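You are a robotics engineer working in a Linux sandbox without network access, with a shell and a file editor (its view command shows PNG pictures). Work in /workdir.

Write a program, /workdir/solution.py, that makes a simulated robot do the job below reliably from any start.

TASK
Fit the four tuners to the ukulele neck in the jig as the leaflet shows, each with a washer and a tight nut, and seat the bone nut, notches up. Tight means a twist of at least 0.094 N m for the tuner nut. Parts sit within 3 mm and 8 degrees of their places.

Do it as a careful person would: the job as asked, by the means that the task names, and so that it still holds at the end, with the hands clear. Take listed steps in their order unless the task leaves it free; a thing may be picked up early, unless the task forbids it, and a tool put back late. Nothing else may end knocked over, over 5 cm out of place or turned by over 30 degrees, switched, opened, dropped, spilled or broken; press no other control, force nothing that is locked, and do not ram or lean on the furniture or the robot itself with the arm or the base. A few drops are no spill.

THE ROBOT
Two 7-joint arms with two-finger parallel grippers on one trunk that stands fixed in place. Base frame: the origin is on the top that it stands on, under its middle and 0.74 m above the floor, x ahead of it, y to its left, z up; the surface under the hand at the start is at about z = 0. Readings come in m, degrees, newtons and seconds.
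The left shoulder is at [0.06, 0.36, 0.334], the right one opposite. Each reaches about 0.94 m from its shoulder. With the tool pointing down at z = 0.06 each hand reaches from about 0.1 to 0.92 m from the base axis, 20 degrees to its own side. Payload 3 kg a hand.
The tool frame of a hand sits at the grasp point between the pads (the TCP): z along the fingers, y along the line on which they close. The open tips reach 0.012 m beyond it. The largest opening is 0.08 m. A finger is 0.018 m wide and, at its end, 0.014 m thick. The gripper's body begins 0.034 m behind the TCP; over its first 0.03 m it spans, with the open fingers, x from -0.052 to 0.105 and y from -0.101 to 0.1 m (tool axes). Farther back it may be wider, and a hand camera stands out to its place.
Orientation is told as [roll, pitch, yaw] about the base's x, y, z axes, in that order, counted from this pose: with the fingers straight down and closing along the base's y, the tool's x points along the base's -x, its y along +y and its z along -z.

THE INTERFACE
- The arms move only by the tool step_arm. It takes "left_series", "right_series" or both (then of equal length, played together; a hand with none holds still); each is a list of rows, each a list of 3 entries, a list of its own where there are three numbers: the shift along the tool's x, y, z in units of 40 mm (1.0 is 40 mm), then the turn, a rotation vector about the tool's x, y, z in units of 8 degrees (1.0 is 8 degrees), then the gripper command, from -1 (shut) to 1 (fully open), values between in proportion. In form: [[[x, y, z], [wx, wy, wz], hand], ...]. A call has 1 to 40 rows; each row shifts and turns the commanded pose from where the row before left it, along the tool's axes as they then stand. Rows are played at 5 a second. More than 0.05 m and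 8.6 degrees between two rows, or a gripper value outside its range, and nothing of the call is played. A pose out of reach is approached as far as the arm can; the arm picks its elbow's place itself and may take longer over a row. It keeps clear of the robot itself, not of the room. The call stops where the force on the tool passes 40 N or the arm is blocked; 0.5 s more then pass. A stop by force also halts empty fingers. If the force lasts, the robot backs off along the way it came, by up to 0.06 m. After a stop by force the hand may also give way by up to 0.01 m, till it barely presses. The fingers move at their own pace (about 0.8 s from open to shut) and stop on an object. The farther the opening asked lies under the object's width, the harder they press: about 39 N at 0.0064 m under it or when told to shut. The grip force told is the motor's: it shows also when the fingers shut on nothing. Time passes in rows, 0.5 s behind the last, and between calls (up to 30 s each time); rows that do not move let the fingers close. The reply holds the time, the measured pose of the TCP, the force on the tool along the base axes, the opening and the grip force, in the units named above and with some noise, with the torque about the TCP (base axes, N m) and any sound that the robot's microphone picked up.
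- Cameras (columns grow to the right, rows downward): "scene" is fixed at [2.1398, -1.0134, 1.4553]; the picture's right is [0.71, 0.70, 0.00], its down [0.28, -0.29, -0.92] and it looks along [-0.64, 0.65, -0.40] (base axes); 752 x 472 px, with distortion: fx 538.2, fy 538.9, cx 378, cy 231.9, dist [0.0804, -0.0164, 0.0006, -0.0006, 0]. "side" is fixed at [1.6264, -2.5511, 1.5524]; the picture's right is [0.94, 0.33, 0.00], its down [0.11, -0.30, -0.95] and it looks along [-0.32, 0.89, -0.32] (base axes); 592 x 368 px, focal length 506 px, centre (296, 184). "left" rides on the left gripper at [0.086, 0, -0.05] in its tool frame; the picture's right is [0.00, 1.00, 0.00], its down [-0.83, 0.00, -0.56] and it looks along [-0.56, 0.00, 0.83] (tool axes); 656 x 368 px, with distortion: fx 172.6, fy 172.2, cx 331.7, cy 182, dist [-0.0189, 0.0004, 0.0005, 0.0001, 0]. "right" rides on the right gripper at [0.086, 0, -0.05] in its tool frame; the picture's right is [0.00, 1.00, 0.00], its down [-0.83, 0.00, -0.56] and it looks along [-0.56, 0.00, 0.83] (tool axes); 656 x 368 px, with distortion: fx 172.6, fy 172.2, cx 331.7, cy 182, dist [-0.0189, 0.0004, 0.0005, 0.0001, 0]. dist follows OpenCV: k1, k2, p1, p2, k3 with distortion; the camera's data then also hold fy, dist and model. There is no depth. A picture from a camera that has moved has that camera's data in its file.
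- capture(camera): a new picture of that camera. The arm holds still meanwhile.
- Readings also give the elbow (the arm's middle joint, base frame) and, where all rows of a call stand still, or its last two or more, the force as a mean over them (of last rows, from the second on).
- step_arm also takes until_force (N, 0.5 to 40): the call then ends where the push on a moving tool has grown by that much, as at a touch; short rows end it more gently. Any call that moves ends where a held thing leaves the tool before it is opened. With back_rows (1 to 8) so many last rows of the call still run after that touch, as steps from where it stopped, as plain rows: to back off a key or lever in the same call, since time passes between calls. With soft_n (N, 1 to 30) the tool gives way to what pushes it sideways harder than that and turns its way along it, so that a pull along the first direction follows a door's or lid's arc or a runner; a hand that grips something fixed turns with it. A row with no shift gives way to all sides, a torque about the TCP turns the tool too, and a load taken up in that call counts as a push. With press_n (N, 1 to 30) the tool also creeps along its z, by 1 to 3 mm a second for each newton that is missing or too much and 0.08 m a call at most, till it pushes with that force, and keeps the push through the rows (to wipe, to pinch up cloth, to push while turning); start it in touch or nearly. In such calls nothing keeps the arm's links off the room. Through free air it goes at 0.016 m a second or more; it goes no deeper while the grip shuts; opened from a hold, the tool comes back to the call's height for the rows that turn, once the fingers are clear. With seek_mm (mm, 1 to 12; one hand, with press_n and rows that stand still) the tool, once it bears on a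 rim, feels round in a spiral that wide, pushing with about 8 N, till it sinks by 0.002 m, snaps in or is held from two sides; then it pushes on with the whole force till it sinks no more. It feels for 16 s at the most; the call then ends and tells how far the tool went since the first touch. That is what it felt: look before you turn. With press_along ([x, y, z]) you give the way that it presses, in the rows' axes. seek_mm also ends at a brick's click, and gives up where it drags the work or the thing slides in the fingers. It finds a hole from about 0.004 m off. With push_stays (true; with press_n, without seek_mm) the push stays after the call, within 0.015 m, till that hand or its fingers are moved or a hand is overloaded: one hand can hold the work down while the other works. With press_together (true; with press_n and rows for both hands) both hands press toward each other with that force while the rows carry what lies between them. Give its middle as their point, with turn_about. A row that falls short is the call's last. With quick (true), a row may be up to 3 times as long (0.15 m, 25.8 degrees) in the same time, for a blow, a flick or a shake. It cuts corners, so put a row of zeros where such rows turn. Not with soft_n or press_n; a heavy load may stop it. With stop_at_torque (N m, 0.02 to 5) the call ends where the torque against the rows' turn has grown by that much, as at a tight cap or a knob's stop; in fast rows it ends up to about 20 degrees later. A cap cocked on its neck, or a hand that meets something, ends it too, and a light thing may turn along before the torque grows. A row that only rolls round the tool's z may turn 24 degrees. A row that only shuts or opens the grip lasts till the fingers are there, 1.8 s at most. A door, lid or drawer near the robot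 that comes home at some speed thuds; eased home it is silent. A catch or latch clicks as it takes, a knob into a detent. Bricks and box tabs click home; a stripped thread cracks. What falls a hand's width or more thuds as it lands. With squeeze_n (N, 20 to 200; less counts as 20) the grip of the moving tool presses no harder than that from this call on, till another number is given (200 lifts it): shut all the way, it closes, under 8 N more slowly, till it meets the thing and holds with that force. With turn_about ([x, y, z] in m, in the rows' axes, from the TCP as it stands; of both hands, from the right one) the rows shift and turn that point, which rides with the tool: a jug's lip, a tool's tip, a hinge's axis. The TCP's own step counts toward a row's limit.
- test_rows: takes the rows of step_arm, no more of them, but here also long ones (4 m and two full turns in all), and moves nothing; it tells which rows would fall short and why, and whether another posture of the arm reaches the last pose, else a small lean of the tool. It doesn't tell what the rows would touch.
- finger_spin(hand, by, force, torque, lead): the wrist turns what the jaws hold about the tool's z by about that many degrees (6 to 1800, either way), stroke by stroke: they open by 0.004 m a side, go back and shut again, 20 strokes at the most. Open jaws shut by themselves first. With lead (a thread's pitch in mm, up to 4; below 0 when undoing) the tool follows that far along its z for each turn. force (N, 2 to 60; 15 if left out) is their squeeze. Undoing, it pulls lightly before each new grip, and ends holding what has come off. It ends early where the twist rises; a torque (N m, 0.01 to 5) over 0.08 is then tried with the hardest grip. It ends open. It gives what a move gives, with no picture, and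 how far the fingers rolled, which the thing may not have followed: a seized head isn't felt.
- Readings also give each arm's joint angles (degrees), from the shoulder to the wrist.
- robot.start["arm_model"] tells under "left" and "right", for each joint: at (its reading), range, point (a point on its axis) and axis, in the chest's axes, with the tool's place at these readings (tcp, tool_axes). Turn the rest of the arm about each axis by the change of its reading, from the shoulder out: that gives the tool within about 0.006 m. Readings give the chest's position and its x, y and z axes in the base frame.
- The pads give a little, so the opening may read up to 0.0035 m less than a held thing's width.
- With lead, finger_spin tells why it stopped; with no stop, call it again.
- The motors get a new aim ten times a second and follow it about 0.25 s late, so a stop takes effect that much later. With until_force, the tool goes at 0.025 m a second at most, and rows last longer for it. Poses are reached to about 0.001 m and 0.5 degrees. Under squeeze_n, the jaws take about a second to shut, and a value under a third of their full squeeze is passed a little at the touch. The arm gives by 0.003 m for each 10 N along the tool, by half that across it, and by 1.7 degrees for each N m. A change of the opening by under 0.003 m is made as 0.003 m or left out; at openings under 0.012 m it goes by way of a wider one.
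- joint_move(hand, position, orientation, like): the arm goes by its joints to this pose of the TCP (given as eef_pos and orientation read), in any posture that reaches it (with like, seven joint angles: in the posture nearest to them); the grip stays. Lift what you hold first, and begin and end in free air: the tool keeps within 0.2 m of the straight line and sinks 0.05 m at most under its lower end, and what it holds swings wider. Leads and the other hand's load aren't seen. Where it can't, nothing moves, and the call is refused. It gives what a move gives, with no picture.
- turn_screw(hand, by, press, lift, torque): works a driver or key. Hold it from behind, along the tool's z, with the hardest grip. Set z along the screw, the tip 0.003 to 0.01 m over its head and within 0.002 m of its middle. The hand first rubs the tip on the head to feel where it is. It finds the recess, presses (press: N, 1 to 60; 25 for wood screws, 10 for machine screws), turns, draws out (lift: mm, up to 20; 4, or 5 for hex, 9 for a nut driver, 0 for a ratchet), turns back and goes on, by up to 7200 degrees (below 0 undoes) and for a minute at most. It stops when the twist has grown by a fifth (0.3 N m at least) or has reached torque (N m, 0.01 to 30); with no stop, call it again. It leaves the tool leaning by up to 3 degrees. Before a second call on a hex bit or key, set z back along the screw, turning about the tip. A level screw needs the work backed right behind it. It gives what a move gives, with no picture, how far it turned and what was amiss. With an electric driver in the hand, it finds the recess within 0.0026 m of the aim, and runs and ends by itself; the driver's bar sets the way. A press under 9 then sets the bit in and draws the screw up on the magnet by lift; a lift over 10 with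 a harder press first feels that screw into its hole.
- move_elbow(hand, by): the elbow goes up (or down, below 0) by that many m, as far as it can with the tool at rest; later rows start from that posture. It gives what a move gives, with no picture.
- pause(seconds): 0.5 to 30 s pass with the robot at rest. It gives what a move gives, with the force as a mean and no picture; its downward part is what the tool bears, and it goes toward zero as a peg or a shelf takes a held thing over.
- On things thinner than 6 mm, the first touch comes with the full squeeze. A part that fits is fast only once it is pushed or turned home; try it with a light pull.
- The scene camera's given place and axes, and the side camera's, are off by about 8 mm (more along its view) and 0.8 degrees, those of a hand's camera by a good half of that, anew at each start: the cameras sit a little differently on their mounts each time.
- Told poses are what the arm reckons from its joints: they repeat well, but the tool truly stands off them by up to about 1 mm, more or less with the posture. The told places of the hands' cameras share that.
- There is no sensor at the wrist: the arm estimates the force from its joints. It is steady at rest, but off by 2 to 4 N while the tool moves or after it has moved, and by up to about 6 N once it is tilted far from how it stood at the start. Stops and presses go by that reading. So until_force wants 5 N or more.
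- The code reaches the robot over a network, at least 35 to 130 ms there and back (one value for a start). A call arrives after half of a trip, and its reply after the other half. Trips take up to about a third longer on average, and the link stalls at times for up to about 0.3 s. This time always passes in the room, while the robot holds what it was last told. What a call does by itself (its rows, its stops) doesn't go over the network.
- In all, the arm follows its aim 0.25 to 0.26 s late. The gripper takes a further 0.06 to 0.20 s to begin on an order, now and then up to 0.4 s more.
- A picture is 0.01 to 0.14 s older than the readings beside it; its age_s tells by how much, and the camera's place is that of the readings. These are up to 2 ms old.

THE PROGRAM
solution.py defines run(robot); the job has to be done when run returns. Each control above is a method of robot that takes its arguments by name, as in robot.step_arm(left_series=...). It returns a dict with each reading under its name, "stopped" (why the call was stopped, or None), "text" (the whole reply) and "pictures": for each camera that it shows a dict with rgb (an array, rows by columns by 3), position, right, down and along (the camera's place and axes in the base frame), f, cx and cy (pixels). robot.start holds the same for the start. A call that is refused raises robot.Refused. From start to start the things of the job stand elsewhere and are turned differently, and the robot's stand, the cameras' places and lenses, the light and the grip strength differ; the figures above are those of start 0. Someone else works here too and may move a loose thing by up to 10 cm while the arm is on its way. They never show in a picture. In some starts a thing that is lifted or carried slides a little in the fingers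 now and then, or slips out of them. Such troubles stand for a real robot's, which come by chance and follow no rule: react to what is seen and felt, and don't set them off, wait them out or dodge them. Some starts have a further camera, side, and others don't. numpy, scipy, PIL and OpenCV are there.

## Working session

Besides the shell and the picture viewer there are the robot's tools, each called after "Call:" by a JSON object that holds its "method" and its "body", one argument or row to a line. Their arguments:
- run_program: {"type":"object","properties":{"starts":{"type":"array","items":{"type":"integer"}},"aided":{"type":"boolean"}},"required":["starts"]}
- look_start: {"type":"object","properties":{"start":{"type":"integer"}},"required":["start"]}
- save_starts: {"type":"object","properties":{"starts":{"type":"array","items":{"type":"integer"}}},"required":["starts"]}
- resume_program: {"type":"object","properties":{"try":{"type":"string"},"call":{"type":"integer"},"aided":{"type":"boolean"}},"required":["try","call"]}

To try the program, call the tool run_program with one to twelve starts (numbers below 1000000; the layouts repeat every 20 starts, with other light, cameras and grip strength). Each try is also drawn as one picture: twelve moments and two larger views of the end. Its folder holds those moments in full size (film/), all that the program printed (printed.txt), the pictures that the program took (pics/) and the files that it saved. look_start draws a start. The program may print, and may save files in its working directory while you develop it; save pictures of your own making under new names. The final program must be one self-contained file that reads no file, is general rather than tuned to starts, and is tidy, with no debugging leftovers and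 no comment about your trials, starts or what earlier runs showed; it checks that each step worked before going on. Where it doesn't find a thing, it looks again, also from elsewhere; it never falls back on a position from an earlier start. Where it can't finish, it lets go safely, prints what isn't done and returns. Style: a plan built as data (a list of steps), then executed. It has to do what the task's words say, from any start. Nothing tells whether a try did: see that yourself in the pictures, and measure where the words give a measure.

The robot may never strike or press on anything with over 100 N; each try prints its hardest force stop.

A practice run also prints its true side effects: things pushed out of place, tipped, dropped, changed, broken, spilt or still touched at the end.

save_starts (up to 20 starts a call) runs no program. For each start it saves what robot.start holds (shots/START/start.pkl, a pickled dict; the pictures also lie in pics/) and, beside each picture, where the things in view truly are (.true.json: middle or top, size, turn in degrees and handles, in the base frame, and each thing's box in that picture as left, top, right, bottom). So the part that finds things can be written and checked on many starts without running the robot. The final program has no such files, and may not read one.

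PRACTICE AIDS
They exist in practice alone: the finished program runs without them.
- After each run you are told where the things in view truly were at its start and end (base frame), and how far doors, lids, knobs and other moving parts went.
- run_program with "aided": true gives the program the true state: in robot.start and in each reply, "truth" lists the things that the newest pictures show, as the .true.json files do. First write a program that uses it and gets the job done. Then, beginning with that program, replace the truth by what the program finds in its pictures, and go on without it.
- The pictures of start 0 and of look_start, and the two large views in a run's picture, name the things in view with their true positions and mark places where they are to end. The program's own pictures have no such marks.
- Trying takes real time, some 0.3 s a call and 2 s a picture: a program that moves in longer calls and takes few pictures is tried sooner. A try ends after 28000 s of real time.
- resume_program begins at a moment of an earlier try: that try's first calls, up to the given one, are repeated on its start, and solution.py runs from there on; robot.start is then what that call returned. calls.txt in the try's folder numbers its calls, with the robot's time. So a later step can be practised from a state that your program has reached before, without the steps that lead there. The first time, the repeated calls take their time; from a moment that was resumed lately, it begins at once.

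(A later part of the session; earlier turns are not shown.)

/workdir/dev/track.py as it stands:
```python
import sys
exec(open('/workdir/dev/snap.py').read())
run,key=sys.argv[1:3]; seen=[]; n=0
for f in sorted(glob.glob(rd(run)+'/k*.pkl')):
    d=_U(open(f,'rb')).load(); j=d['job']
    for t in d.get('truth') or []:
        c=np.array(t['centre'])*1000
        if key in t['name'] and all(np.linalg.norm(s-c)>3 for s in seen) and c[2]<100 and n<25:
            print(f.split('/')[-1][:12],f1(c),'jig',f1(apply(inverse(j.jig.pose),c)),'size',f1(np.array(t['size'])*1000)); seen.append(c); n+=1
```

Call:
{"method": "run_program", "body": {
  "starts": [118,120,136,141,142,144,148,149,151,154,156,157],
  "aided": true
}}

```text
start 118: the program ran to its end; ended at 1632 s after 744 calls; force stops 0; side effects: none; picture: runs/044_start118/film.png
truly, at the start (base frame, m): ukulele tuner middle [0.461, -0.431, 0.022], turned 131.0 degrees; ukulele tuner middle [0.516, -0.27, 0.032], turned -89.0 degrees; ukulele tuner middle [0.547, -0.326, 0.032], turned 57.0 degrees; ukulele tuner middle [0.298, -0.442, 0.022], turned 93.0 degrees; ukulele neck middle [0.54, -0.038, 0.038], turned 90.0 degrees; brass tuner washer middle [0.375, 0.218, 0.019], turned 90.0 degrees; white bone nut middle [0.495, 0.315, 0.015], turned 52.0 degrees; tuner nut middle [0.357, 0.214, 0.013], turned 42.0 degrees; tuner nut middle [0.563, 0.285, 0.013], turned -42.0 degrees; tuner nut middle [0.593, 0.233, 0.013], turned 16.0 degrees; maple neck jig middle [0.375, -0.04, 0.033], turned 90.0 degrees; ukulele board middle [0.445, -0.04, 0.024], turned 90.0 degrees; ukulele leaflet middle [0.168, -0.016, 0.133], turned 91.0 degrees
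truly, at the end (base frame, m): ukulele tuner middle [0.408, -0.212, 0.069], turned 88.0 degrees; ukulele tuner middle [0.408, -0.166, 0.069], turned 87.0 degrees; ukulele tuner middle [0.344, -0.165, 0.069], turned 88.0 degrees; ukulele tuner middle [0.344, -0.211, 0.069], turned 88.0 degrees; ukulele neck middle [0.375, -0.038, 0.05], turned 90.0 degrees; brass tuner washer middle [0.357, -0.213, 0.073], turned 47.0 degrees; brass tuner washer middle [0.357, -0.168, 0.073], turned 48.0 degrees; brass tuner washer middle [0.395, -0.213, 0.073], turned 8.0 degrees; brass tuner washer middle [0.394, -0.167, 0.073], turned 52.0 degrees; white bone nut middle [0.375, -0.129, 0.078], turned -89.0 degrees; tuner nut middle [0.395, -0.167, 0.077], turned -85.0 degrees; tuner nut middle [0.357, -0.167, 0.077], turned -115.0 degrees; tuner nut middle [0.357, -0.213, 0.077], turned 60.0 degrees; tuner nut middle [0.395, -0.213, 0.077], turned -38.0 degrees
truly, parts that move: brown carton left bottom flap turns from 90 (shut) to 0 (open) degrees: -1.1 at the start, -1.1 to -1.1 on the way, -1.1 at the end; brown carton right bottom flap turns from 90 (shut) to 0 (open) degrees: 1 at the start, 1 to 1 on the way, 1 at the end
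The tuners, washers, nuts and the bone nut are fitted.

start 120: the program ran to its end; ended at 1949 s after 1032 calls; force stops 0; side effects: none; picture: runs/044_start120/film.png
truly, at the start (base frame, m): ukulele tuner middle [0.54, -0.286, 0.032], turned -97.0 degrees; ukulele tuner middle [0.374, -0.408, 0.027], turned 167.0 degrees; ukulele tuner middle [0.327, -0.306, 0.032], turned 10.0 degrees; ukulele tuner middle [0.532, -0.384, 0.032], turned -155.0 degrees; ukulele neck middle [0.54, -0.038, 0.038], turned 90.0 degrees; brass tuner washer middle [0.375, 0.218, 0.019], turned 90.0 degrees; brass tuner washer middle [0.375, 0.264, 0.019], turned 90.0 degrees; brass tuner washer middle [0.329, 0.218, 0.019], turned 90.0 degrees; brass tuner washer middle [0.329, 0.264, 0.019], turned 90.0 degrees; white bone nut middle [0.462, 0.306, 0.015], turned 114.0 degrees; tuner nut middle [0.39, 0.262, 0.013], turned -144.0 degrees; tuner nut middle [0.449, 0.212, 0.013], turned 171.0 degrees; tuner nut middle [0.587, 0.224, 0.013], turned 150.0 degrees; tuner nut middle [0.574, 0.317, 0.013], turned 43.0 degrees; ukulele board middle [0.445, -0.04, 0.024], turned 90.0 degrees; maple neck jig middle [0.375, -0.04, 0.033], turned 90.0 degrees
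truly, at the end (base frame, m): ukulele tuner middle [0.41, -0.166, 0.069], turned 88.0 degrees; ukulele tuner middle [0.41, -0.212, 0.069], turned 88.0 degrees; ukulele tuner middle [0.346, -0.211, 0.069], turned 88.0 degrees; ukulele tuner middle [0.345, -0.165, 0.069], turned 88.0 degrees; ukulele neck middle [0.376, -0.038, 0.05], turned 91.0 degrees; brass tuner washer middle [0.359, -0.213, 0.073], turned 59.0 degrees; brass tuner washer middle [0.397, -0.213, 0.073], turned 23.0 degrees; brass tuner washer middle [0.396, -0.167, 0.073], turned 8.0 degrees; brass tuner washer middle [0.359, -0.167, 0.073], turned 126.0 degrees; white bone nut middle [0.377, -0.129, 0.078], turned -89.0 degrees; tuner nut middle [0.397, -0.167, 0.077], turned 150.0 degrees; tuner nut middle [0.397, -0.213, 0.077], turned 150.0 degrees; tuner nut middle [0.359, -0.168, 0.077], turned 57.0 degrees; tuner nut middle [0.359, -0.214, 0.077], turned -54.0 degrees
truly, parts that move: brown carton left bottom flap turns from 90 (shut) to 0 (open) degrees: -1.1 at the start, -1.1 to -1.1 on the way, -1.1 at the end; brown carton right bottom flap turns from 90 (shut) to 0 (open) degrees: 1 at the start, 1 to 1 on the way, 1 at the end
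lower the neck over the posts: the left arm was stopped on its way
put on washer 3: the left arm was stopped on its way
put on washer 4: the part did not come up with the jaws
put on washer 4: the left arm was stopped on its way
put on washer 4: the jaws did not close on the part
The tuners, washers, nuts and the bone nut are fitted.

start 136: the program ran to its end; ended at 1770 s after 1037 calls; force stops 0; side effects: none; picture: runs/044_start136/film.png
truly, at the start (base frame, m): ukulele tuner middle [0.468, -0.252, 0.032], turned -12.0 degrees; ukulele tuner middle [0.347, -0.377, 0.022], turned 148.0 degrees; ukulele tuner middle [0.4, -0.237, 0.032], turned 119.0 degrees; ukulele tuner middle [0.478, -0.396, 0.012], turned -110.0 degrees; ukulele neck middle [0.572, -0.092, 0.04], turned -91.0 degrees; brass tuner washer middle [0.425, 0.268, 0.019], turned 90.0 degrees; brass tuner washer middle [0.425, 0.314, 0.019], turned 90.0 degrees; brass tuner washer middle [0.379, 0.268, 0.019], turned 90.0 degrees; brass tuner washer middle [0.379, 0.314, 0.019], turned 90.0 degrees; white bone nut middle [0.623, 0.323, 0.015], turned 2.0 degrees; tuner nut middle [0.64, 0.258, 0.013], turned -5.0 degrees; tuner nut middle [0.394, 0.301, 0.013], turned -13.0 degrees; tuner nut middle [0.518, 0.335, 0.013], turned 131.0 degrees; tuner nut middle [0.45, 0.295, 0.013], turned 161.0 degrees; ukulele board middle [0.495, 0.01, 0.024], turned 90.0 degrees; maple neck jig middle [0.425, 0.01, 0.033], turned 90.0 degrees
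truly, at the end (base frame, m): ukulele tuner middle [0.458, -0.16, 0.069], turned 88.0 degrees; ukulele tuner middle [0.458, -0.114, 0.069], turned 88.0 degrees; ukulele tuner middle [0.394, -0.113, 0.069], turned 88.0 degrees; ukulele tuner middle [0.394, -0.159, 0.069], turned 88.0 degrees; ukulele neck middle [0.427, 0.014, 0.05], turned 90.0 degrees; brass tuner washer middle [0.445, -0.116, 0.073], turned 91.0 degrees; brass tuner washer middle [0.445, -0.162, 0.073], turned 22.0 degrees; brass tuner washer middle [0.407, -0.116, 0.073], turned 98.0 degrees; brass tuner washer middle [0.407, -0.161, 0.073], turned 45.0 degrees; white bone nut middle [0.428, -0.077, 0.078], turned -90.0 degrees; tuner nut middle [0.407, -0.162, 0.077], turned -84.0 degrees; tuner nut middle [0.445, -0.162, 0.077], turned -86.0 degrees; tuner nut middle [0.445, -0.116, 0.077], turned 156.0 degrees; tuner nut middle [0.407, -0.116, 0.077], turned 157.0 degrees
truly, parts that move: brown carton left bottom flap turns from 90 (shut) to 0 (open) degrees: -1.1 at the start, -1.1 to -1.1 on the way, -1.1 at the end; brown carton right bottom flap turns from 90 (shut) to 0 (open) degrees: 1 at the start, 1 to 1 on the way, 1 at the end
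put in tuner 1: the part does not go into its place
screw on and tighten nut 2: the left arm was stopped on its way
screw on and tighten nut 4: the left arm was stopped on its way
The tuners, washers, nuts and the bone nut are fitted.

start 141: the program ran to its end; ended at 1819 s after 882 calls; force stops 0; side effects: none; picture: runs/044_start141/film.png
truly, at the start (base frame, m): ukulele tuner middle [0.474, -0.295, 0.022], turned 32.0 degrees; ukulele tuner middle [0.562, -0.237, 0.032], turned 65.0 degrees; ukulele tuner middle [0.499, -0.192, 0.032], turned -84.0 degrees; ukulele tuner middle [0.33, -0.15, 0.032], turned 108.0 degrees; ukulele neck middle [0.61, 0.012, 0.035], turned -96.0 degrees; brass tuner washer middle [0.425, 0.368, 0.019], turned 90.0 degrees; brass tuner washer middle [0.425, 0.414, 0.019], turned 90.0 degrees; brass tuner washer middle [0.379, 0.368, 0.019], turned 90.0 degrees; brass tuner washer middle [0.379, 0.414, 0.019], turned 90.0 degrees; white bone nut middle [0.541, 0.465, 0.015], turned 145.0 degrees; tuner nut middle [0.557, 0.425, 0.013], turned 172.0 degrees; tuner nut middle [0.577, 0.502, 0.003], turned 18.0 degrees; tuner nut middle [0.447, 0.432, 0.013], turned -110.0 degrees; tuner nut middle [0.637, 0.447, 0.013], turned 27.0 degrees; ukulele board middle [0.495, 0.11, 0.024], turned 90.0 degrees; maple neck jig middle [0.425, 0.11, 0.033], turned 90.0 degrees
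truly, at the end (base frame, m): ukulele tuner middle [0.456, -0.061, 0.069], turned 87.0 degrees; ukulele tuner middle [0.456, -0.014, 0.069], turned 88.0 degrees; ukulele tuner middle [0.392, -0.013, 0.069], turned 87.0 degrees; ukulele tuner middle [0.392, -0.059, 0.069], turned 87.0 degrees; ukulele neck middle [0.424, 0.114, 0.05], turned 90.0 degrees; brass tuner washer middle [0.406, -0.016, 0.073], turned 72.0 degrees; brass tuner washer middle [0.405, -0.061, 0.073], turned -127.0 degrees; brass tuner washer middle [0.443, -0.015, 0.073], turned 88.0 degrees; brass tuner washer middle [0.443, -0.062, 0.073], turned 35.0 degrees; white bone nut middle [0.425, 0.023, 0.078], turned 90.0 degrees; tuner nut middle [0.443, -0.062, 0.077], turned 86.0 degrees; tuner nut middle [0.405, -0.016, 0.077], turned -25.0 degrees; tuner nut middle [0.405, -0.062, 0.077], turned 96.0 degrees; tuner nut middle [0.443, -0.016, 0.077], turned -24.0 degrees
truly, parts that move: brown carton left bottom flap turns from 90 (shut) to 0 (open) degrees: -1.1 at the start, -1.1 to -1.1 on the way, -1.1 at the end; brown carton right bottom flap turns from 90 (shut) to 0 (open) degrees: 1 at the start, 1 to 1 on the way, 1 at the end; brown carton front bottom flap turns from 90 (shut) to 0 (open) degrees: 0.2 at the start, 0.2 to 0.2 on the way, 0.2 at the end
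put on washer 1: the left arm was stopped on its way
put on washer 1: the left arm was stopped on its way
put on washer 4: the part did not come up with the jaws
The tuners, washers, nuts and the bone nut are fitted.

start 142: the program ran to its end; ended at 1797 s after 895 calls; force stops 0; side effects: none; picture: runs/044_start142/film.png
truly, at the start (base frame, m): ukulele tuner middle [0.313, -0.352, 0.025], turned -72.0 degrees; ukulele tuner middle [0.315, -0.267, 0.026], turned -58.0 degrees; ukulele tuner middle [0.488, -0.266, 0.032], turned -85.0 degrees; ukulele tuner middle [0.493, -0.391, 0.011], turned -35.0 degrees; ukulele neck middle [0.59, 0.012, 0.038], turned 90.0 degrees; brass tuner washer middle [0.425, 0.268, 0.019], turned 90.0 degrees; brass tuner washer middle [0.425, 0.314, 0.019], turned 90.0 degrees; brass tuner washer middle [0.379, 0.268, 0.019], turned 90.0 degrees; white bone nut middle [0.606, 0.26, 0.015], turned -130.0 degrees; tuner nut middle [0.438, 0.333, 0.013], turned 110.0 degrees; tuner nut middle [0.615, 0.366, 0.013], turned -132.0 degrees; maple neck jig middle [0.425, 0.01, 0.033], turned 90.0 degrees; ukulele board middle [0.495, 0.01, 0.024], turned 90.0 degrees
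truly, at the end (base frame, m): ukulele tuner middle [0.46, -0.116, 0.069], turned 88.0 degrees; ukulele tuner middle [0.46, -0.161, 0.069], turned 89.0 degrees; ukulele tuner middle [0.395, -0.115, 0.069], turned 88.0 degrees; ukulele tuner middle [0.396, -0.161, 0.069], turned 88.0 degrees; ukulele neck middle [0.428, 0.012, 0.05], turned 90.0 degrees; brass tuner washer middle [0.409, -0.117, 0.073], turned 85.0 degrees; brass tuner washer middle [0.409, -0.163, 0.073], turned 68.0 degrees; brass tuner washer middle [0.447, -0.117, 0.073], turned 90.0 degrees; brass tuner washer middle [0.447, -0.163, 0.073], turned 35.0 degrees; white bone nut middle [0.429, -0.079, 0.078], turned 90.0 degrees; tuner nut middle [0.409, -0.163, 0.077], turned 93.0 degrees; tuner nut middle [0.409, -0.117, 0.077], turned 155.0 degrees; tuner nut middle [0.447, -0.163, 0.077], turned -25.0 degrees; tuner nut middle [0.447, -0.117, 0.077], turned 151.0 degrees
truly, parts that move: brown carton left bottom flap turns from 90 (shut) to 0 (open) degrees: -1.1 at the start, -1.1 to -1.1 on the way, -1.1 at the end; brown carton right bottom flap turns from 90 (shut) to 0 (open) degrees: 1 at the start, 1 to 1 on the way, 1 at the end
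The tuners, washers, nuts and the bone nut are fitted.

start 144: the program ran to its end; ended at 1713 s after 929 calls; force stops 0; side effects: none; picture: runs/044_start144/film.png
truly, at the start (base frame, m): ukulele tuner middle [0.29, -0.362, 0.032], turned 158.0 degrees; ukulele tuner middle [0.441, -0.446, 0.022], turned 108.0 degrees; ukulele tuner middle [0.382, -0.333, 0.032], turned 141.0 degrees; ukulele tuner middle [0.379, -0.423, 0.025], turned 153.0 degrees; ukulele neck middle [0.514, -0.081, 0.038], turned 83.0 degrees; white bone nut middle [0.455, 0.324, 0.013], turned -150.0 degrees; tuner nut middle [0.492, 0.236, 0.013], turned -26.0 degrees; ukulele board middle [0.445, -0.04, 0.024], turned 90.0 degrees; maple neck jig middle [0.375, -0.04, 0.033], turned 90.0 degrees
truly, at the end (base frame, m): ukulele tuner middle [0.408, -0.21, 0.069], turned 88.0 degrees; ukulele tuner middle [0.408, -0.164, 0.069], turned 88.0 degrees; ukulele tuner middle [0.343, -0.163, 0.069], turned 88.0 degrees; ukulele tuner middle [0.343, -0.209, 0.069], turned 88.0 degrees; ukulele neck middle [0.376, -0.036, 0.05], turned 90.0 degrees; brass tuner washer middle [0.395, -0.165, 0.073], turned 62.0 degrees; brass tuner washer middle [0.357, -0.211, 0.073], turned 55.0 degrees; brass tuner washer middle [0.395, -0.211, 0.073], turned 6.0 degrees; brass tuner washer middle [0.357, -0.165, 0.073], turned 69.0 degrees; white bone nut middle [0.376, -0.126, 0.078], turned 90.0 degrees; tuner nut middle [0.395, -0.211, 0.077], turned -146.0 degrees; tuner nut middle [0.357, -0.211, 0.077], turned 126.0 degrees; tuner nut middle [0.394, -0.165, 0.077], turned 94.0 degrees; tuner nut middle [0.357, -0.165, 0.077], turned -116.0 degrees
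truly, parts that move: brown carton right bottom flap turns from 90 (shut) to 0 (open) degrees: 1 at the start, 1 to 1 on the way, 1 at the end; brown carton left bottom flap turns from 90 (shut) to 0 (open) degrees: -1.1 at the start, -1.1 to -1.1 on the way, -1.1 at the end; brown carton front bottom flap turns from 90 (shut) to 0 (open) degrees: 0.2 at the start, 0.2 to 0.2 on the way, 0.2 at the end
put on washer 4: the left arm was stopped on its way
screw on and tighten nut 2: the left arm was stopped on its way
The tuners, washers, nuts and the bone nut are fitted.

start 148: the program ran to its end; ended at 1803 s after 795 calls; force stops 0; side effects: none; picture: runs/044_start148/film.png
truly, at the start (base frame, m): ukulele tuner middle [0.243, -0.321, 0.012], turned -129.0 degrees; ukulele tuner middle [0.404, -0.294, 0.032], turned 75.0 degrees; ukulele tuner middle [0.51, -0.319, 0.032], turned -32.0 degrees; ukulele tuner middle [0.402, -0.426, 0.022], turned -51.0 degrees; ukulele neck middle [0.54, -0.038, 0.038], turned 90.0 degrees; tuner nut middle [0.447, 0.249, 0.013], turned -174.0 degrees; tuner nut middle [0.517, 0.272, 0.013], turned 179.0 degrees; tuner nut middle [0.583, 0.319, 0.013], turned 40.0 degrees; ukulele board middle [0.445, -0.04, 0.024], turned 90.0 degrees; maple neck jig middle [0.375, -0.04, 0.033], turned 90.0 degrees
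truly, at the end (base frame, m): ukulele tuner middle [0.408, -0.213, 0.069], turned 88.0 degrees; ukulele tuner middle [0.408, -0.167, 0.069], turned 88.0 degrees; ukulele tuner middle [0.344, -0.166, 0.069], turned 88.0 degrees; ukulele tuner middle [0.344, -0.212, 0.069], turned 88.0 degrees; ukulele neck middle [0.377, -0.039, 0.05], turned 90.0 degrees; brass tuner washer middle [0.357, -0.168, 0.073], turned 40.0 degrees; brass tuner washer middle [0.395, -0.214, 0.073], turned 52.0 degrees; brass tuner washer middle [0.395, -0.168, 0.073], turned 69.0 degrees; brass tuner washer middle [0.357, -0.214, 0.073], turned 67.0 degrees; white bone nut middle [0.377, -0.129, 0.078], turned 90.0 degrees; tuner nut middle [0.357, -0.168, 0.077], turned 126.0 degrees; tuner nut middle [0.357, -0.214, 0.077], turned 67.0 degrees; tuner nut middle [0.395, -0.168, 0.077], turned -24.0 degrees; tuner nut middle [0.395, -0.214, 0.077], turned -35.0 degrees
truly, parts that move: brown carton left bottom flap turns from 90 (shut) to 0 (open) degrees: -1.1 at the start, -1.1 to -1.1 on the way, -1.1 at the end; brown carton right bottom flap turns from 90 (shut) to 0 (open) degrees: 1 at the start, 1 to 1 on the way, 1 at the end
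The tuners, washers, nuts and the bone nut are fitted.

start 149: the program ran to its end; ended at 1622 s after 817 calls; force stops 0; side effects: none; picture: runs/044_start149/film.png
truly, at the start (base frame, m): ukulele tuner middle [0.603, -0.347, 0.032], turned 127.0 degrees; ukulele tuner middle [0.497, -0.443, 0.012], turned -59.0 degrees; ukulele tuner middle [0.375, -0.45, 0.022], turned -86.0 degrees; ukulele tuner middle [0.5, -0.28, 0.032], turned 79.0 degrees; ukulele neck middle [0.59, -0.038, 0.038], turned 90.0 degrees; brass tuner washer middle [0.425, 0.218, 0.019], turned 90.0 degrees; brass tuner washer middle [0.425, 0.264, 0.019], turned 90.0 degrees; brass tuner washer middle [0.379, 0.218, 0.019], turned 90.0 degrees; brass tuner washer middle [0.379, 0.264, 0.019], turned 90.0 degrees; white bone nut middle [0.608, 0.204, 0.015], turned 167.0 degrees; tuner nut middle [0.413, 0.271, 0.013], turned 148.0 degrees; tuner nut middle [0.464, 0.302, 0.013], turned 50.0 degrees; tuner nut middle [0.631, 0.312, 0.013], turned -111.0 degrees; tuner nut middle [0.382, 0.353, 0.003], turned 38.0 degrees; ukulele board middle [0.495, -0.04, 0.024], turned 90.0 degrees; maple neck jig middle [0.425, -0.04, 0.033], turned 90.0 degrees
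truly, at the end (base frame, m): ukulele tuner middle [0.457, -0.165, 0.069], turned 87.0 degrees; ukulele tuner middle [0.457, -0.211, 0.069], turned 88.0 degrees; ukulele tuner middle [0.393, -0.21, 0.069], turned 89.0 degrees; ukulele tuner middle [0.393, -0.164, 0.069], turned 87.0 degrees; ukulele neck middle [0.427, -0.037, 0.05], turned 90.0 degrees; white bone nut middle [0.425, -0.127, 0.078], turned -91.0 degrees; tuner nut middle [0.444, -0.167, 0.077], turned 33.0 degrees; tuner nut middle [0.406, -0.212, 0.077], turned -24.0 degrees; tuner nut middle [0.406, -0.167, 0.077], turned 156.0 degrees; tuner nut middle [0.444, -0.213, 0.077], turned -27.0 degrees
truly, parts that move: brown carton left bottom flap turns from 90 (shut) to 0 (open) degrees: -1.1 at the start, -1.1 to -1.1 on the way, -1.1 at the end; brown carton right bottom flap turns from 90 (shut) to 0 (open) degrees: 1 at the start, 1 to 1 on the way, 1 at the end; brown carton front bottom flap turns from 90 (shut) to 0 (open) degrees: 0.2 at the start, 0.2 to 0.2 on the way, 0.2 at the end
seat the bone nut: the left arm was stopped on its way
The tuners, washers, nuts and the bone nut are fitted.

start 151: the program ran to its end; ended at 1578 s after 774 calls; force stops 0; side effects: none; picture: runs/044_start151/film.png
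truly, at the start (base frame, m): ukulele tuner middle [0.414, -0.236, 0.032], turned 2.0 degrees; ukulele tuner middle [0.348, -0.395, 0.022], turned -51.0 degrees; ukulele tuner middle [0.46, -0.372, 0.025], turned -39.0 degrees; ukulele tuner middle [0.458, -0.299, 0.032], turned -109.0 degrees; ukulele neck middle [0.54, 0.012, 0.038], turned 90.0 degrees; brass tuner washer middle [0.375, 0.268, 0.019], turned 90.0 degrees; brass tuner washer middle [0.375, 0.314, 0.019], turned 90.0 degrees; white bone nut middle [0.414, 0.341, 0.015], turned 180.0 degrees; tuner nut middle [0.362, 0.379, 0.003], turned 146.0 degrees; tuner nut middle [0.579, 0.297, 0.013], turned 81.0 degrees; tuner nut middle [0.489, 0.376, 0.007], turned 164.0 degrees; tuner nut middle [0.587, 0.341, 0.013], turned 126.0 degrees; ukulele board middle [0.445, 0.01, 0.024], turned 90.0 degrees; maple neck jig middle [0.375, 0.01, 0.033], turned 90.0 degrees
truly, at the end (base frame, m): ukulele tuner middle [0.408, -0.115, 0.069], turned 88.0 degrees; ukulele tuner middle [0.408, -0.162, 0.069], turned 88.0 degrees; ukulele tuner middle [0.344, -0.161, 0.069], turned 88.0 degrees; ukulele tuner middle [0.344, -0.115, 0.069], turned 88.0 degrees; ukulele neck middle [0.376, 0.012, 0.05], turned 90.0 degrees; brass tuner washer middle [0.357, -0.117, 0.073], turned 81.0 degrees; brass tuner washer middle [0.357, -0.163, 0.073], turned 52.0 degrees; brass tuner washer middle [0.395, -0.117, 0.073], turned 24.0 degrees; brass tuner washer middle [0.395, -0.163, 0.073], turned 50.0 degrees; white bone nut middle [0.376, -0.078, 0.078], turned 90.0 degrees; tuner nut middle [0.357, -0.117, 0.077], turned 95.0 degrees; tuner nut middle [0.395, -0.163, 0.077], turned 34.0 degrees; tuner nut middle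 [0.395, -0.117, 0.077], turned 155.0 degrees; tuner nut middle [0.357, -0.163, 0.077], turned 5.0 degrees
truly, parts that move: brown carton left bottom flap turns from 90 (shut) to 0 (open) degrees: -1.1 at the start, -1.1 to -1.1 on the way, -1.1 at the end; brown carton right bottom flap turns from 90 (shut) to 0 (open) degrees: 1 at the start, 1 to 1 on the way, 1 at the end
The tuners, washers, nuts and the bone nut are fitted.

start 154: the program ran to its end; ended at 2293 s after 826 calls; force stops 1, the hardest at 40 N; side effects: none; picture: runs/044_start154/film.png
truly, at the start (base frame, m): ukulele tuner middle [0.489, -0.39, 0.007], turned 88.0 degrees; ukulele tuner middle [0.454, -0.235, 0.032], turned -74.0 degrees; ukulele tuner middle [0.564, -0.315, 0.032], turned -116.0 degrees; ukulele tuner middle [0.38, -0.328, 0.032], turned 118.0 degrees; ukulele neck middle [0.59, 0.012, 0.038], turned 90.0 degrees; brass tuner washer middle [0.425, 0.268, 0.019], turned 90.0 degrees; brass tuner washer middle [0.425, 0.314, 0.019], turned 90.0 degrees; brass tuner washer middle [0.379, 0.268, 0.019], turned 90.0 degrees; brass tuner washer middle [0.379, 0.314, 0.019], turned 90.0 degrees; white bone nut middle [0.583, 0.336, 0.015], turned -87.0 degrees; tuner nut middle [0.315, 0.355, 0.003], turned -116.0 degrees; tuner nut middle [0.345, 0.288, 0.013], turned 88.0 degrees; tuner nut middle [0.496, 0.379, 0.003], turned -171.0 degrees; tuner nut middle [0.595, 0.368, 0.013], turned 123.0 degrees; maple neck jig middle [0.425, 0.01, 0.033], turned 90.0 degrees; ukulele board middle [0.495, 0.01, 0.024], turned 90.0 degrees
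truly, at the end (base frame, m): ukulele tuner middle [0.453, -0.161, 0.069], turned 87.0 degrees; ukulele tuner middle [0.453, -0.115, 0.069], turned 86.0 degrees; ukulele tuner middle [0.388, -0.159, 0.069], turned 87.0 degrees; ukulele tuner middle [0.389, -0.113, 0.069], turned 87.0 degrees; ukulele neck middle [0.422, 0.013, 0.05], turned 89.0 degrees; brass tuner washer middle [0.402, -0.115, 0.073], turned 66.0 degrees; brass tuner washer middle [0.401, -0.161, 0.073], turned 51.0 degrees; brass tuner washer middle [0.439, -0.116, 0.073], turned 67.0 degrees; brass tuner washer middle [0.439, -0.162, 0.073], turned 54.0 degrees; white bone nut middle [0.421, -0.077, 0.078], turned 89.0 degrees; tuner nut middle [0.439, -0.162, 0.077], turned 154.0 degrees; tuner nut middle [0.402, -0.116, 0.077], turned 26.0 degrees; tuner nut middle [0.44, -0.116, 0.077], turned 145.0 degrees; tuner nut middle [0.401, -0.162, 0.077], turned 91.0 degrees
truly, parts that move: brown carton left bottom flap turns from 90 (shut) to 0 (open) degrees: -1.1 at the start, -1.1 to -1.1 on the way, -1.1 at the end; brown carton right bottom flap turns from 90 (shut) to 0 (open) degrees: 1 at the start, 1 to 1 on the way, 1 at the end
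screw on and tighten nut 4: the nut does not get tight on its washer
The tuners, washers, nuts and the bone nut are fitted.

start 156: the program ran to its end; ended at 1850 s after 929 calls; force stops 0; side effects: none; picture: runs/044_start156/film.png
truly, at the start (base frame, m): ukulele tuner middle [0.468, -0.252, 0.032], turned -12.0 degrees; ukulele tuner middle [0.347, -0.377, 0.022], turned 148.0 degrees; ukulele tuner middle [0.4, -0.237, 0.032], turned 119.0 degrees; ukulele tuner middle [0.478, -0.397, 0.012], turned -110.0 degrees; ukulele neck middle [0.572, -0.092, 0.04], turned -91.0 degrees; brass tuner washer middle [0.425, 0.268, 0.019], turned 90.0 degrees; brass tuner washer middle [0.425, 0.314, 0.019], turned 90.0 degrees; brass tuner washer middle [0.379, 0.268, 0.019], turned 90.0 degrees; brass tuner washer middle [0.379, 0.314, 0.019], turned 90.0 degrees; white bone nut middle [0.623, 0.323, 0.015], turned 1.0 degrees; tuner nut middle [0.64, 0.258, 0.013], turned -5.0 degrees; tuner nut middle [0.394, 0.301, 0.013], turned -13.0 degrees; tuner nut middle [0.518, 0.335, 0.013], turned 131.0 degrees; tuner nut middle [0.45, 0.295, 0.013], turned 161.0 degrees; maple neck jig middle [0.425, 0.01, 0.033], turned 90.0 degrees; ukulele board middle [0.495, 0.01, 0.024], turned 90.0 degrees
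truly, at the end (base frame, m): ukulele tuner middle [0.458, -0.116, 0.069], turned 87.0 degrees; ukulele tuner middle [0.458, -0.162, 0.069], turned 88.0 degrees; ukulele tuner middle [0.394, -0.115, 0.069], turned 88.0 degrees; ukulele tuner middle [0.394, -0.161, 0.069], turned 89.0 degrees; ukulele neck middle [0.427, 0.012, 0.05], turned 90.0 degrees; brass tuner washer middle [0.407, -0.163, 0.073], turned 73.0 degrees; brass tuner washer middle [0.407, -0.117, 0.073], turned -83.0 degrees; brass tuner washer middle [0.445, -0.163, 0.073], turned 86.0 degrees; brass tuner washer middle [0.444, -0.117, 0.073], turned 61.0 degrees; white bone nut middle [0.426, -0.079, 0.078], turned -91.0 degrees; tuner nut middle [0.445, -0.117, 0.077], turned -97.0 degrees; tuner nut middle [0.445, -0.163, 0.077], turned -92.0 degrees; tuner nut middle [0.407, -0.117, 0.077], turned 27.0 degrees; tuner nut middle [0.407, -0.163, 0.077], turned 158.0 degrees
truly, parts that move: brown carton left bottom flap turns from 90 (shut) to 0 (open) degrees: -1.1 at the start, -1.1 to -1.1 on the way, -1.1 at the end; brown carton right bottom flap turns from 90 (shut) to 0 (open) degrees: 1 at the start, 1 to 1 on the way, 1 at the end; brown carton front bottom flap turns from 90 (shut) to 0 (open) degrees: 0.2 at the start, 0.2 to 0.2 on the way, 0.2 at the end
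put on washer 1: the left arm was stopped on its way
The tuners, washers, nuts and the bone nut are fitted.

start 157: the program ran to its end; ended at 1693 s after 906 calls; force stops 0; side effects: none; picture: runs/044_start157/film.png
truly, at the start (base frame, m): ukulele tuner middle [0.445, -0.205, 0.032], turned 154.0 degrees; ukulele tuner middle [0.36, -0.286, 0.012], turned -65.0 degrees; ukulele tuner middle [0.575, -0.142, 0.032], turned -169.0 degrees; ukulele tuner middle [0.338, -0.195, 0.032], turned 165.0 degrees; ukulele neck middle [0.605, 0.178, 0.038], turned 92.0 degrees; brass tuner washer middle [0.425, 0.368, 0.019], turned 90.0 degrees; brass tuner washer middle [0.425, 0.414, 0.019], turned 90.0 degrees; brass tuner washer middle [0.379, 0.368, 0.019], turned 90.0 degrees; brass tuner washer middle [0.379, 0.414, 0.019], turned 90.0 degrees; white bone nut middle [0.659, 0.472, 0.003], turned 10.0 degrees; tuner nut middle [0.318, 0.437, 0.003], turned -25.0 degrees; tuner nut middle [0.52, 0.484, 0.003], turned -33.0 degrees; tuner nut middle [0.425, 0.426, 0.013], turned -161.0 degrees; tuner nut middle [0.49, 0.376, 0.013], turned -115.0 degrees; ukulele board middle [0.495, 0.11, 0.024], turned 90.0 degrees; maple neck jig middle [0.425, 0.11, 0.033], turned 90.0 degrees
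truly, at the end (base frame, m): ukulele tuner middle [0.458, -0.016, 0.069], turned 87.0 degrees; ukulele tuner middle [0.458, -0.061, 0.069], turned 89.0 degrees; ukulele tuner middle [0.393, -0.015, 0.069], turned 87.0 degrees; ukulele tuner middle [0.393, -0.061, 0.069], turned 88.0 degrees; ukulele neck middle [0.427, 0.113, 0.05], turned 90.0 degrees; white bone nut middle [0.427, 0.022, 0.078], turned -90.0 degrees; tuner nut middle [0.445, -0.017, 0.077], turned -151.0 degrees; tuner nut middle [0.407, -0.017, 0.077], turned -88.0 degrees; tuner nut middle [0.445, -0.063, 0.077], turned 154.0 degrees; tuner nut middle [0.407, -0.063, 0.077], turned -149.0 degrees
truly, parts that move: brown carton left bottom flap turns from 90 (shut) to 0 (open) degrees: -1.1 at the start, -1.1 to -1.1 on the way, -1.1 at the end; brown carton right bottom flap turns from 90 (shut) to 0 (open) degrees: 1 at the start, 1 to 1 on the way, 1 at the end
The tuners, washers, nuts and the bone nut are fitted.
```

```bash
cd /workdir; sed -n '/== 18/,/== 19/p' runs/044_start154/log.txt | cut -c1-150; grep -n "40 N" runs/044_start154/moves.txt | cut -c1-220; for s in 149 157; do python dev/track.py 044_start$s washer | tail -4; done; cat dev/endview.py | head -20
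```

```text
== 18 screw on and tighten nut 4 call 702 real 2731
  look 151 nut (67.8 421.5 0.0) y16 t0 s0.67 true+0.8 moved 1.1
  hover 152 m0.74 w78 (0.3 -0.2 0.0)
  take left nut True tilt 0 yaw -45 open+14 cost 0 w12.2 miss (0.5 0.0 0.1)
  jig 153 1 True (-0.9 0.7) m0.54
  jig 154 2 True (-0.2 0.2) m0.54
   tap (0.5 -0.1 7.0)
   spin 720.0 (442.5 -115.6 91.6) 
   spin 720.0 (442.5 -116.8 89.1) 
   spin 720.0 (442.0 -116.5 87.4) 
   spin 186.0 (442.3 -116.0 88.0) the twist at the wrist rose to the torque asked fo
   spin 720.0 (441.6 -116.2 89.0) 
   spin 720.0 (441.5 -115.7 88.3) 
   spin 720.0 (441.4 -116.3 88.8) 
!! 750 screw on and tighten nut 4: the nut does not get tight on its washer
  jig 157 3 True (-0.2 0.0) m0.59
  look 157 nut (19.5 -126.1 73.2) y58 t4 s0.63 true+0.7 moved 0.9
  hover 158 m0.61 w75 (0.2 -0.0 0.0)
   spin 253.0 (441.4 -116.4 86.3) the twist at the wrist rose to the torque asked fo
   spin 652.0 (441.4 -116.4 86.2) 
   spin 350.0 (439.9 -116.0 87.0) the twist at the wrist rose to the torque asked fo
== 19 seat the bone nut call 777 real 3615
378:535 step_arm left 7 {'until_force': 8} (342.4 287.8 24.9) (0.2 20.0 -1.8) F (-0.8 0.6 -1.5) w27.0 j (-19.4 15.7 27.5 160.0 -11.6 26.4 17.9) stopped in row 7 (left hand): the force on the tool passed its limit at 40 N
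k095_jig.pkl (444.0 -213.0 73.0) jig (18.0 -173.9 73.0) size (17.0 17.0 2.0)
k104_jig.pkl (406.0 -213.0 73.0) jig (-19.8 -174.0 73.0) size (17.0 17.0 2.0)
k113_jig.pkl (444.0 -167.0 73.0) jig (18.3 -127.8 73.0) size (17.0 17.0 2.0)
k122_jig.pkl (407.0 -166.0 73.0) jig (-19.0 -127.1 73.0) size (17.0 17.0 2.0)
k101_jig.pkl (445.0 -63.0 73.0) jig (20.0 -172.3 73.0) size (17.0 17.0 2.0)
k110_jig.pkl (405.0 -63.0 73.0) jig (-20.2 -172.6 73.0) size (17.0 17.0 2.0)
k119_jig.pkl (444.0 -17.0 73.0) jig (18.5 -126.3 73.0) size (17.0 17.0 2.0)
k128_jig.pkl (407.0 -17.0 73.0) jig (-18.3 -126.6 73.0) size (17.0 17.0 2.0)
exec(open('/workdir/dev/snap.py').read())
import sys
ims=[]
for d in sorted(glob.glob('runs/'+sys.argv[1]+'*')):
    P=picsin(d)
    if len(P)<60: continue
    best=None
    for p in P[-3:]:
        im=cv2.imread(p)
    f=sorted(glob.glob(d+'/k*_look*.pkl'))[-1]; j,V=snapf(f)
    v=min(V,key=lambda v:np.linalg.norm(v.eye-apply(j.jig.pose,(0,-110,80))))
    xs=np.arange(-48,48,.3); ys=np.arange(-70,-190,-.3); Pp=apply(j.jig.pose,np.dstack([*np.meshgrid(xs,ys),np.full((len(ys),len(xs)),82.)]))
    im=v.sample(v.rgb,v.project(Pp)).copy(); cv2.putText(im,d.split('start')[-1],(3,14),0,.5,(255,255,0)); ims.append(im)
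ims+=[ims[0]*0]*(-len(ims)%4)
save('v/a.png',np.vstack([np.hstack(ims[i:i+4]) for i in range(0,len(ims),4)]))
```

```bash
cd /workdir; for d in runs/04[2-4]_*; do awk -v r=${d#runs/} '/^== 1[5-9]/{if(s!="")print r,s; s=""} /spin/{s=s" "int($2) (/twist/?"T":"")}' $d/log.txt; done > /tmp/spins.txt; wc -l < /tmp/spins.txt; grep -v -E " 720 720 720 [0-9]{1,3}T [0-9]{1,2}T$| 720 720 [0-9]{3}T [0-9]{1,2}T$" /tmp/spins.txt; awk '{print $NF}' /tmp/spins.txt | sort -n | uniq -c | awk '{printf "%s×%s ",$2,$1}'; echo; awk '$1>=728 && $1<=776' runs/044_start154/moves.txt | cut -c1-175 | grep -v capture
```

```text
139
042_start108  720 720 720 18T 184T
042_start108  720 720 720 12T 190T
042_start108  720 720 720 11T 174T
042_start110  720 720 720 720 2T 368T
042_start110  701 720 720 391 354T 166T
042_start111  720 720 720 12T 121T
042_start112  720 720 720 18T 103T
042_start112  720 720 720 18T 174T
042_start112  720 720 720 12T 174T
042_start112  720 720 720 18T 175T
043_start114  720 720 720 12T 125T
043_start114  720 720 720 27T 175T
043_start114  720 720 720 48T 123T
043_start114  720 720 720 12T 189T
043_start115  720 720 720 245T 417T
043_start115  720 720 720 200T 333T
043_start115  720 720 720 17T 123T
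043_start116  720 720 720 11T 191T
043_start117  720 720 720 17T 224T
043_start120  720 720 720 12T 122T
043_start120  720 720 720 12T 163T
043_start127  720 720 650 44T 420T
043_start128  720 720 720 12T 123T
043_start136  120 720 0 720 610T 2T
043_start137  720 720 720 86T 204T
044_start118  720 720 720 12T 145T
044_start118  720 720 720 196T 478T
044_start120  720 720 720 18T 120T
044_start141  720 720 720 12T 720 305 356T
044_start148  690 650 540 286T 60T
044_start154  720 720 720 256T 309T
044_start154  720 720 720 540 21T 189T
044_start154  720 720 720 720 128T 720 477T
044_start154  720 720 720 186T 720 720 720 253T 652 350T
044_start156  720 720 720 17T 404T
044_start156  720 720 673T 165T
1T×1 2T×89 32T×1 60T×3 61T×4 62T×4 64T×3 103T×1 120T×1 121T×1 122T×1 123T×3 125T×1 145T×1 163T×1 165T×1 166T×1 174T×3 175T×2 184T×1 189T×2 190T×1 191T×1 204T×1 224T×1 309T×1 333T×1 350T×1 356T×1 368T×1 404T×1 417T×1 420T×1 477T×1 478T×1 
729 step_arm left 5  (441.7 -116.6 123.3) (0.2 0.0 -90.5) F (1.1 1.1 1.6) w12.2 j (30.3 29.1 21.7 113.7 -16.6 40.0 -28.2) 
732 step_arm left 3  (442.0 -116.9 111.8) (0.3 0.0 -90.5) F (0.0 1.6 1.9) w12.2 j (30.7 30.4 21.2 113.5 -17.3 38.9 -27.7) 
733 step_arm left 13 {'until_force': 6} (442.3 -117.0 94.0) (-0.2 -0.2 -90.5) F (0.5 -1.3 2.3) w12.2 j (32.1 32.4 19.5 113.2 -16.8 37.1 -28.3) stopped in row 12 (left hand): t
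734 step_arm left 5 {'until_force': 6} (442.3 -117.0 93.9) (-0.2 -0.2 -90.5) F (0.2 -1.4 2.3) w12.2 j (32.1 32.4 19.5 113.2 -16.8 37.1 -28.3) stopped in row 4 (left hand): the
735 finger_spin left 0 {'by': 720, 'force': 15, 'torque': 0.16, 'lead': 1.0} (442.5 -115.6 91.6) (0.1 -0.4 89.1) F (1.2 -2.1 2.3) w21.5 j (3.5 46.4 51.1 110.3 -49.0 48.7 -189.
736 step_arm left 3  (441.6 -116.4 91.4) (0.1 -0.4 89.1) F (1.0 -1.0 2.0) w21.5 j (3.6 46.4 51.1 110.3 -49.1 48.7 -189.3) 
737 finger_spin left 0 {'by': 720, 'force': 15, 'torque': 0.16, 'lead': 1.0} (442.5 -116.8 89.1) (-0.1 0.1 88.8) F (0.5 0.2 0.9) w21.5 j (3.4 46.9 51.2 110.3 -49.9 48.1 -189.2
738 step_arm left 3  (441.9 -115.8 90.1) (-0.1 0.1 88.8) F (0.1 -0.9 1.5) w21.5 j (3.2 46.7 51.3 110.5 -49.8 48.1 -189.2) 
739 finger_spin left 0 {'by': 720, 'force': 15, 'torque': 0.16, 'lead': 1.0} (442.0 -116.5 87.4) (-0.2 0.0 88.7) F (0.6 -0.1 1.2) w21.5 j (3.3 47.1 51.2 110.3 -50.3 48.1 -189.
740 step_arm left 3  (442.0 -116.5 87.4) (-0.2 0.0 88.7) F (0.7 0.0 1.1) w21.5 j (3.3 47.1 51.2 110.3 -50.3 48.1 -189.1) 
741 finger_spin left 0 {'by': 720, 'force': 15, 'torque': 0.16, 'lead': 1.0} (442.3 -116.0 88.0) (-0.1 0.7 -122.2) F (1.5 -0.5 -0.2) w21.2 j (25.0 34.9 26.9 112.5 -25.6 38.7 -
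742 step_arm left 3  (441.6 -116.7 87.0) (0.0 0.7 -122.2) F (0.6 -0.1 -0.5) w21.2 j (25.2 35.0 26.8 112.5 -25.7 38.6 -53.9) 
743 finger_spin left 0 {'by': 720, 'force': 15, 'torque': 0.16, 'lead': 1.0} (441.6 -116.2 89.0) (0.3 0.6 -122.3) F (-0.8 0.9 1.3) w21.5 j (25.0 34.7 26.8 112.8 -25.7 38.2 -54
744 step_arm left 3  (441.8 -116.2 86.4) (0.3 0.6 -122.2) F (-0.4 -0.2 1.7) w21.5 j (25.2 35.0 26.7 112.7 -25.8 38.0 -53.9) 
745 finger_spin left 0 {'by': 720, 'force': 15, 'torque': 0.16, 'lead': 1.0} (441.5 -115.7 88.3) (0.0 0.9 -124.1) F (-0.1 0.8 0.7) w21.5 j (24.7 34.9 27.2 112.6 -26.2 38.7 -55
746 step_arm left 3  (442.1 -116.6 87.2) (0.0 0.9 -124.1) F (0.0 -0.4 1.0) w21.5 j (24.8 35.2 27.2 112.4 -26.3 38.7 -55.4) 
747 finger_spin left 0 {'by': 720, 'force': 15, 'torque': 0.16, 'lead': 1.0} (441.4 -116.3 88.8) (-0.6 0.1 -124.0) F (0.6 0.1 0.5) w21.5 j (24.3 35.1 27.7 112.3 -25.1 39.1 -56
748 step_arm left 3  (441.3 -116.4 87.0) (-0.6 0.2 -124.0) F (-0.7 2.2 2.2) w21.5 j (24.4 35.3 27.5 112.3 -25.2 38.9 -56.3) 
749 step_arm left 1 {'squeeze_n': 200} (441.3 -116.4 87.0) (-0.6 0.2 -124.0) F (-0.6 2.2 2.2) w30.4 j (24.4 35.3 27.5 112.3 -25.2 38.9 -56.3) 
750 step_arm left 6  (441.7 -116.9 116.9) (-0.6 0.2 -124.0) F (1.6 0.3 1.6) w30.4 j (23.0 32.0 29.4 112.7 -23.0 41.7 -57.7) 
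751 pause right 0 {'seconds': 1} (481.6 -519.6 259.0) (0.0 0.3 45.2) F (0.1 1.9 1.8) w16.8 j (-122.8 41.0 106.3 139.3 -45.0 63.4 -32.5) 
752 step_arm left 8 {'until_force': 15} (442.5 -117.6 161.8) (-0.6 0.2 -124.0) F (0.9 0.6 1.9) w30.4 j (21.2 27.4 31.9 112.4 -19.7 46.2 -59.8) 
754 step_arm left 22  (481.1 520.2 259.6) (-0.1 0.0 -45.2) F (-1.1 -2.1 0.1) w30.4 j (-20.8 -10.9 0.0 142.5 0.1 48.5 -66.1) 
756 step_arm right 18  (381.4 -47.1 130.6) (-0.1 -0.1 90.1) F (-1.7 -0.9 1.1) w16.8 j (-31.7 19.7 71.3 145.6 -36.0 32.9 -20.3) 
759 step_arm right 5  (436.5 -112.6 130.9) (-0.1 -0.1 90.1) F (0.0 1.0 1.1) w16.8 j (-42.3 20.0 71.0 145.2 -36.1 33.2 -31.1) 
762 step_arm right 5  (491.0 -47.2 130.3) (0.2 0.0 90.5) F (-1.0 0.9 0.6) w16.8 j (-23.0 30.9 58.0 128.4 -40.6 41.9 -26.9) 
766 step_arm right 8  (442.4 -116.4 126.7) (0.0 -0.1 57.7) F (-0.7 3.0 0.7) w21.7 j (-34.7 16.1 63.3 145.3 -29.1 30.5 -4.5) 
768 step_arm right 4  (441.5 -116.5 106.8) (0.0 -0.1 57.7) F (-0.7 1.9 1.8) w21.7 j (-29.1 19.3 56.6 144.7 -34.8 28.8 -0.4) 
769 step_arm right 7 {'until_force': 8} (441.6 -116.2 87.5) (0.0 -0.1 57.7) F (-0.8 1.3 1.2) w21.7 j (-24.4 22.4 50.9 143.9 -40.0 27.2 3.2) 
770 finger_spin right 0 {'by': 720, 'force': 15, 'torque': 0.16, 'lead': 1.0} (441.4 -116.4 86.3) (0.0 0.3 44.7) F (-1.9 1.6 1.3) w21.2 j (-9.9 17.4 38.1 144.9 -27.2 23.9 7.4)
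771 step_arm right 3  (441.4 -116.6 87.5) (0.0 0.3 44.7) F (-2.0 1.4 1.2) w21.2 j (-10.0 17.2 38.3 145.0 -26.9 24.0 7.2) 
772 finger_spin right 0 {'by': 720, 'force': 15, 'torque': 0.16, 'lead': 1.0} (441.4 -116.4 86.2) (-0.4 -0.1 -71.3) F (-0.5 2.6 0.4) w22.9 j (30.9 13.1 1.5 146.0 -1.1 21.4 104
773 step_arm right 3  (441.4 -116.4 86.2) (-0.4 -0.1 -71.3) F (-0.7 2.8 0.5) w22.9 j (30.9 13.1 1.5 146.0 -1.1 21.4 104.6) 
774 finger_spin right 0 {'by': 720, 'force': 15, 'torque': 0.16, 'lead': 1.0} (439.9 -116.0 87.0) (-0.1 -0.5 173.8) F (-0.3 1.7 1.2) w22.3 j (18.9 13.2 12.5 146.2 -6.8 21.4 -1
775 step_arm right 3  (441.5 -116.5 86.9) (-0.1 -0.5 173.8) F (-0.7 1.5 1.5) w22.3 j (18.8 13.3 12.5 146.0 -6.8 21.5 -136.5) 
776 step_arm right 1 {'squeeze_n': 200} (441.5 -116.5 86.9) (-0.1 -0.5 173.8) F (-0.7 1.5 1.3) w31.3 j (18.8 13.3 12.5 146.0 -6.8 21.5 -136.5) 
```

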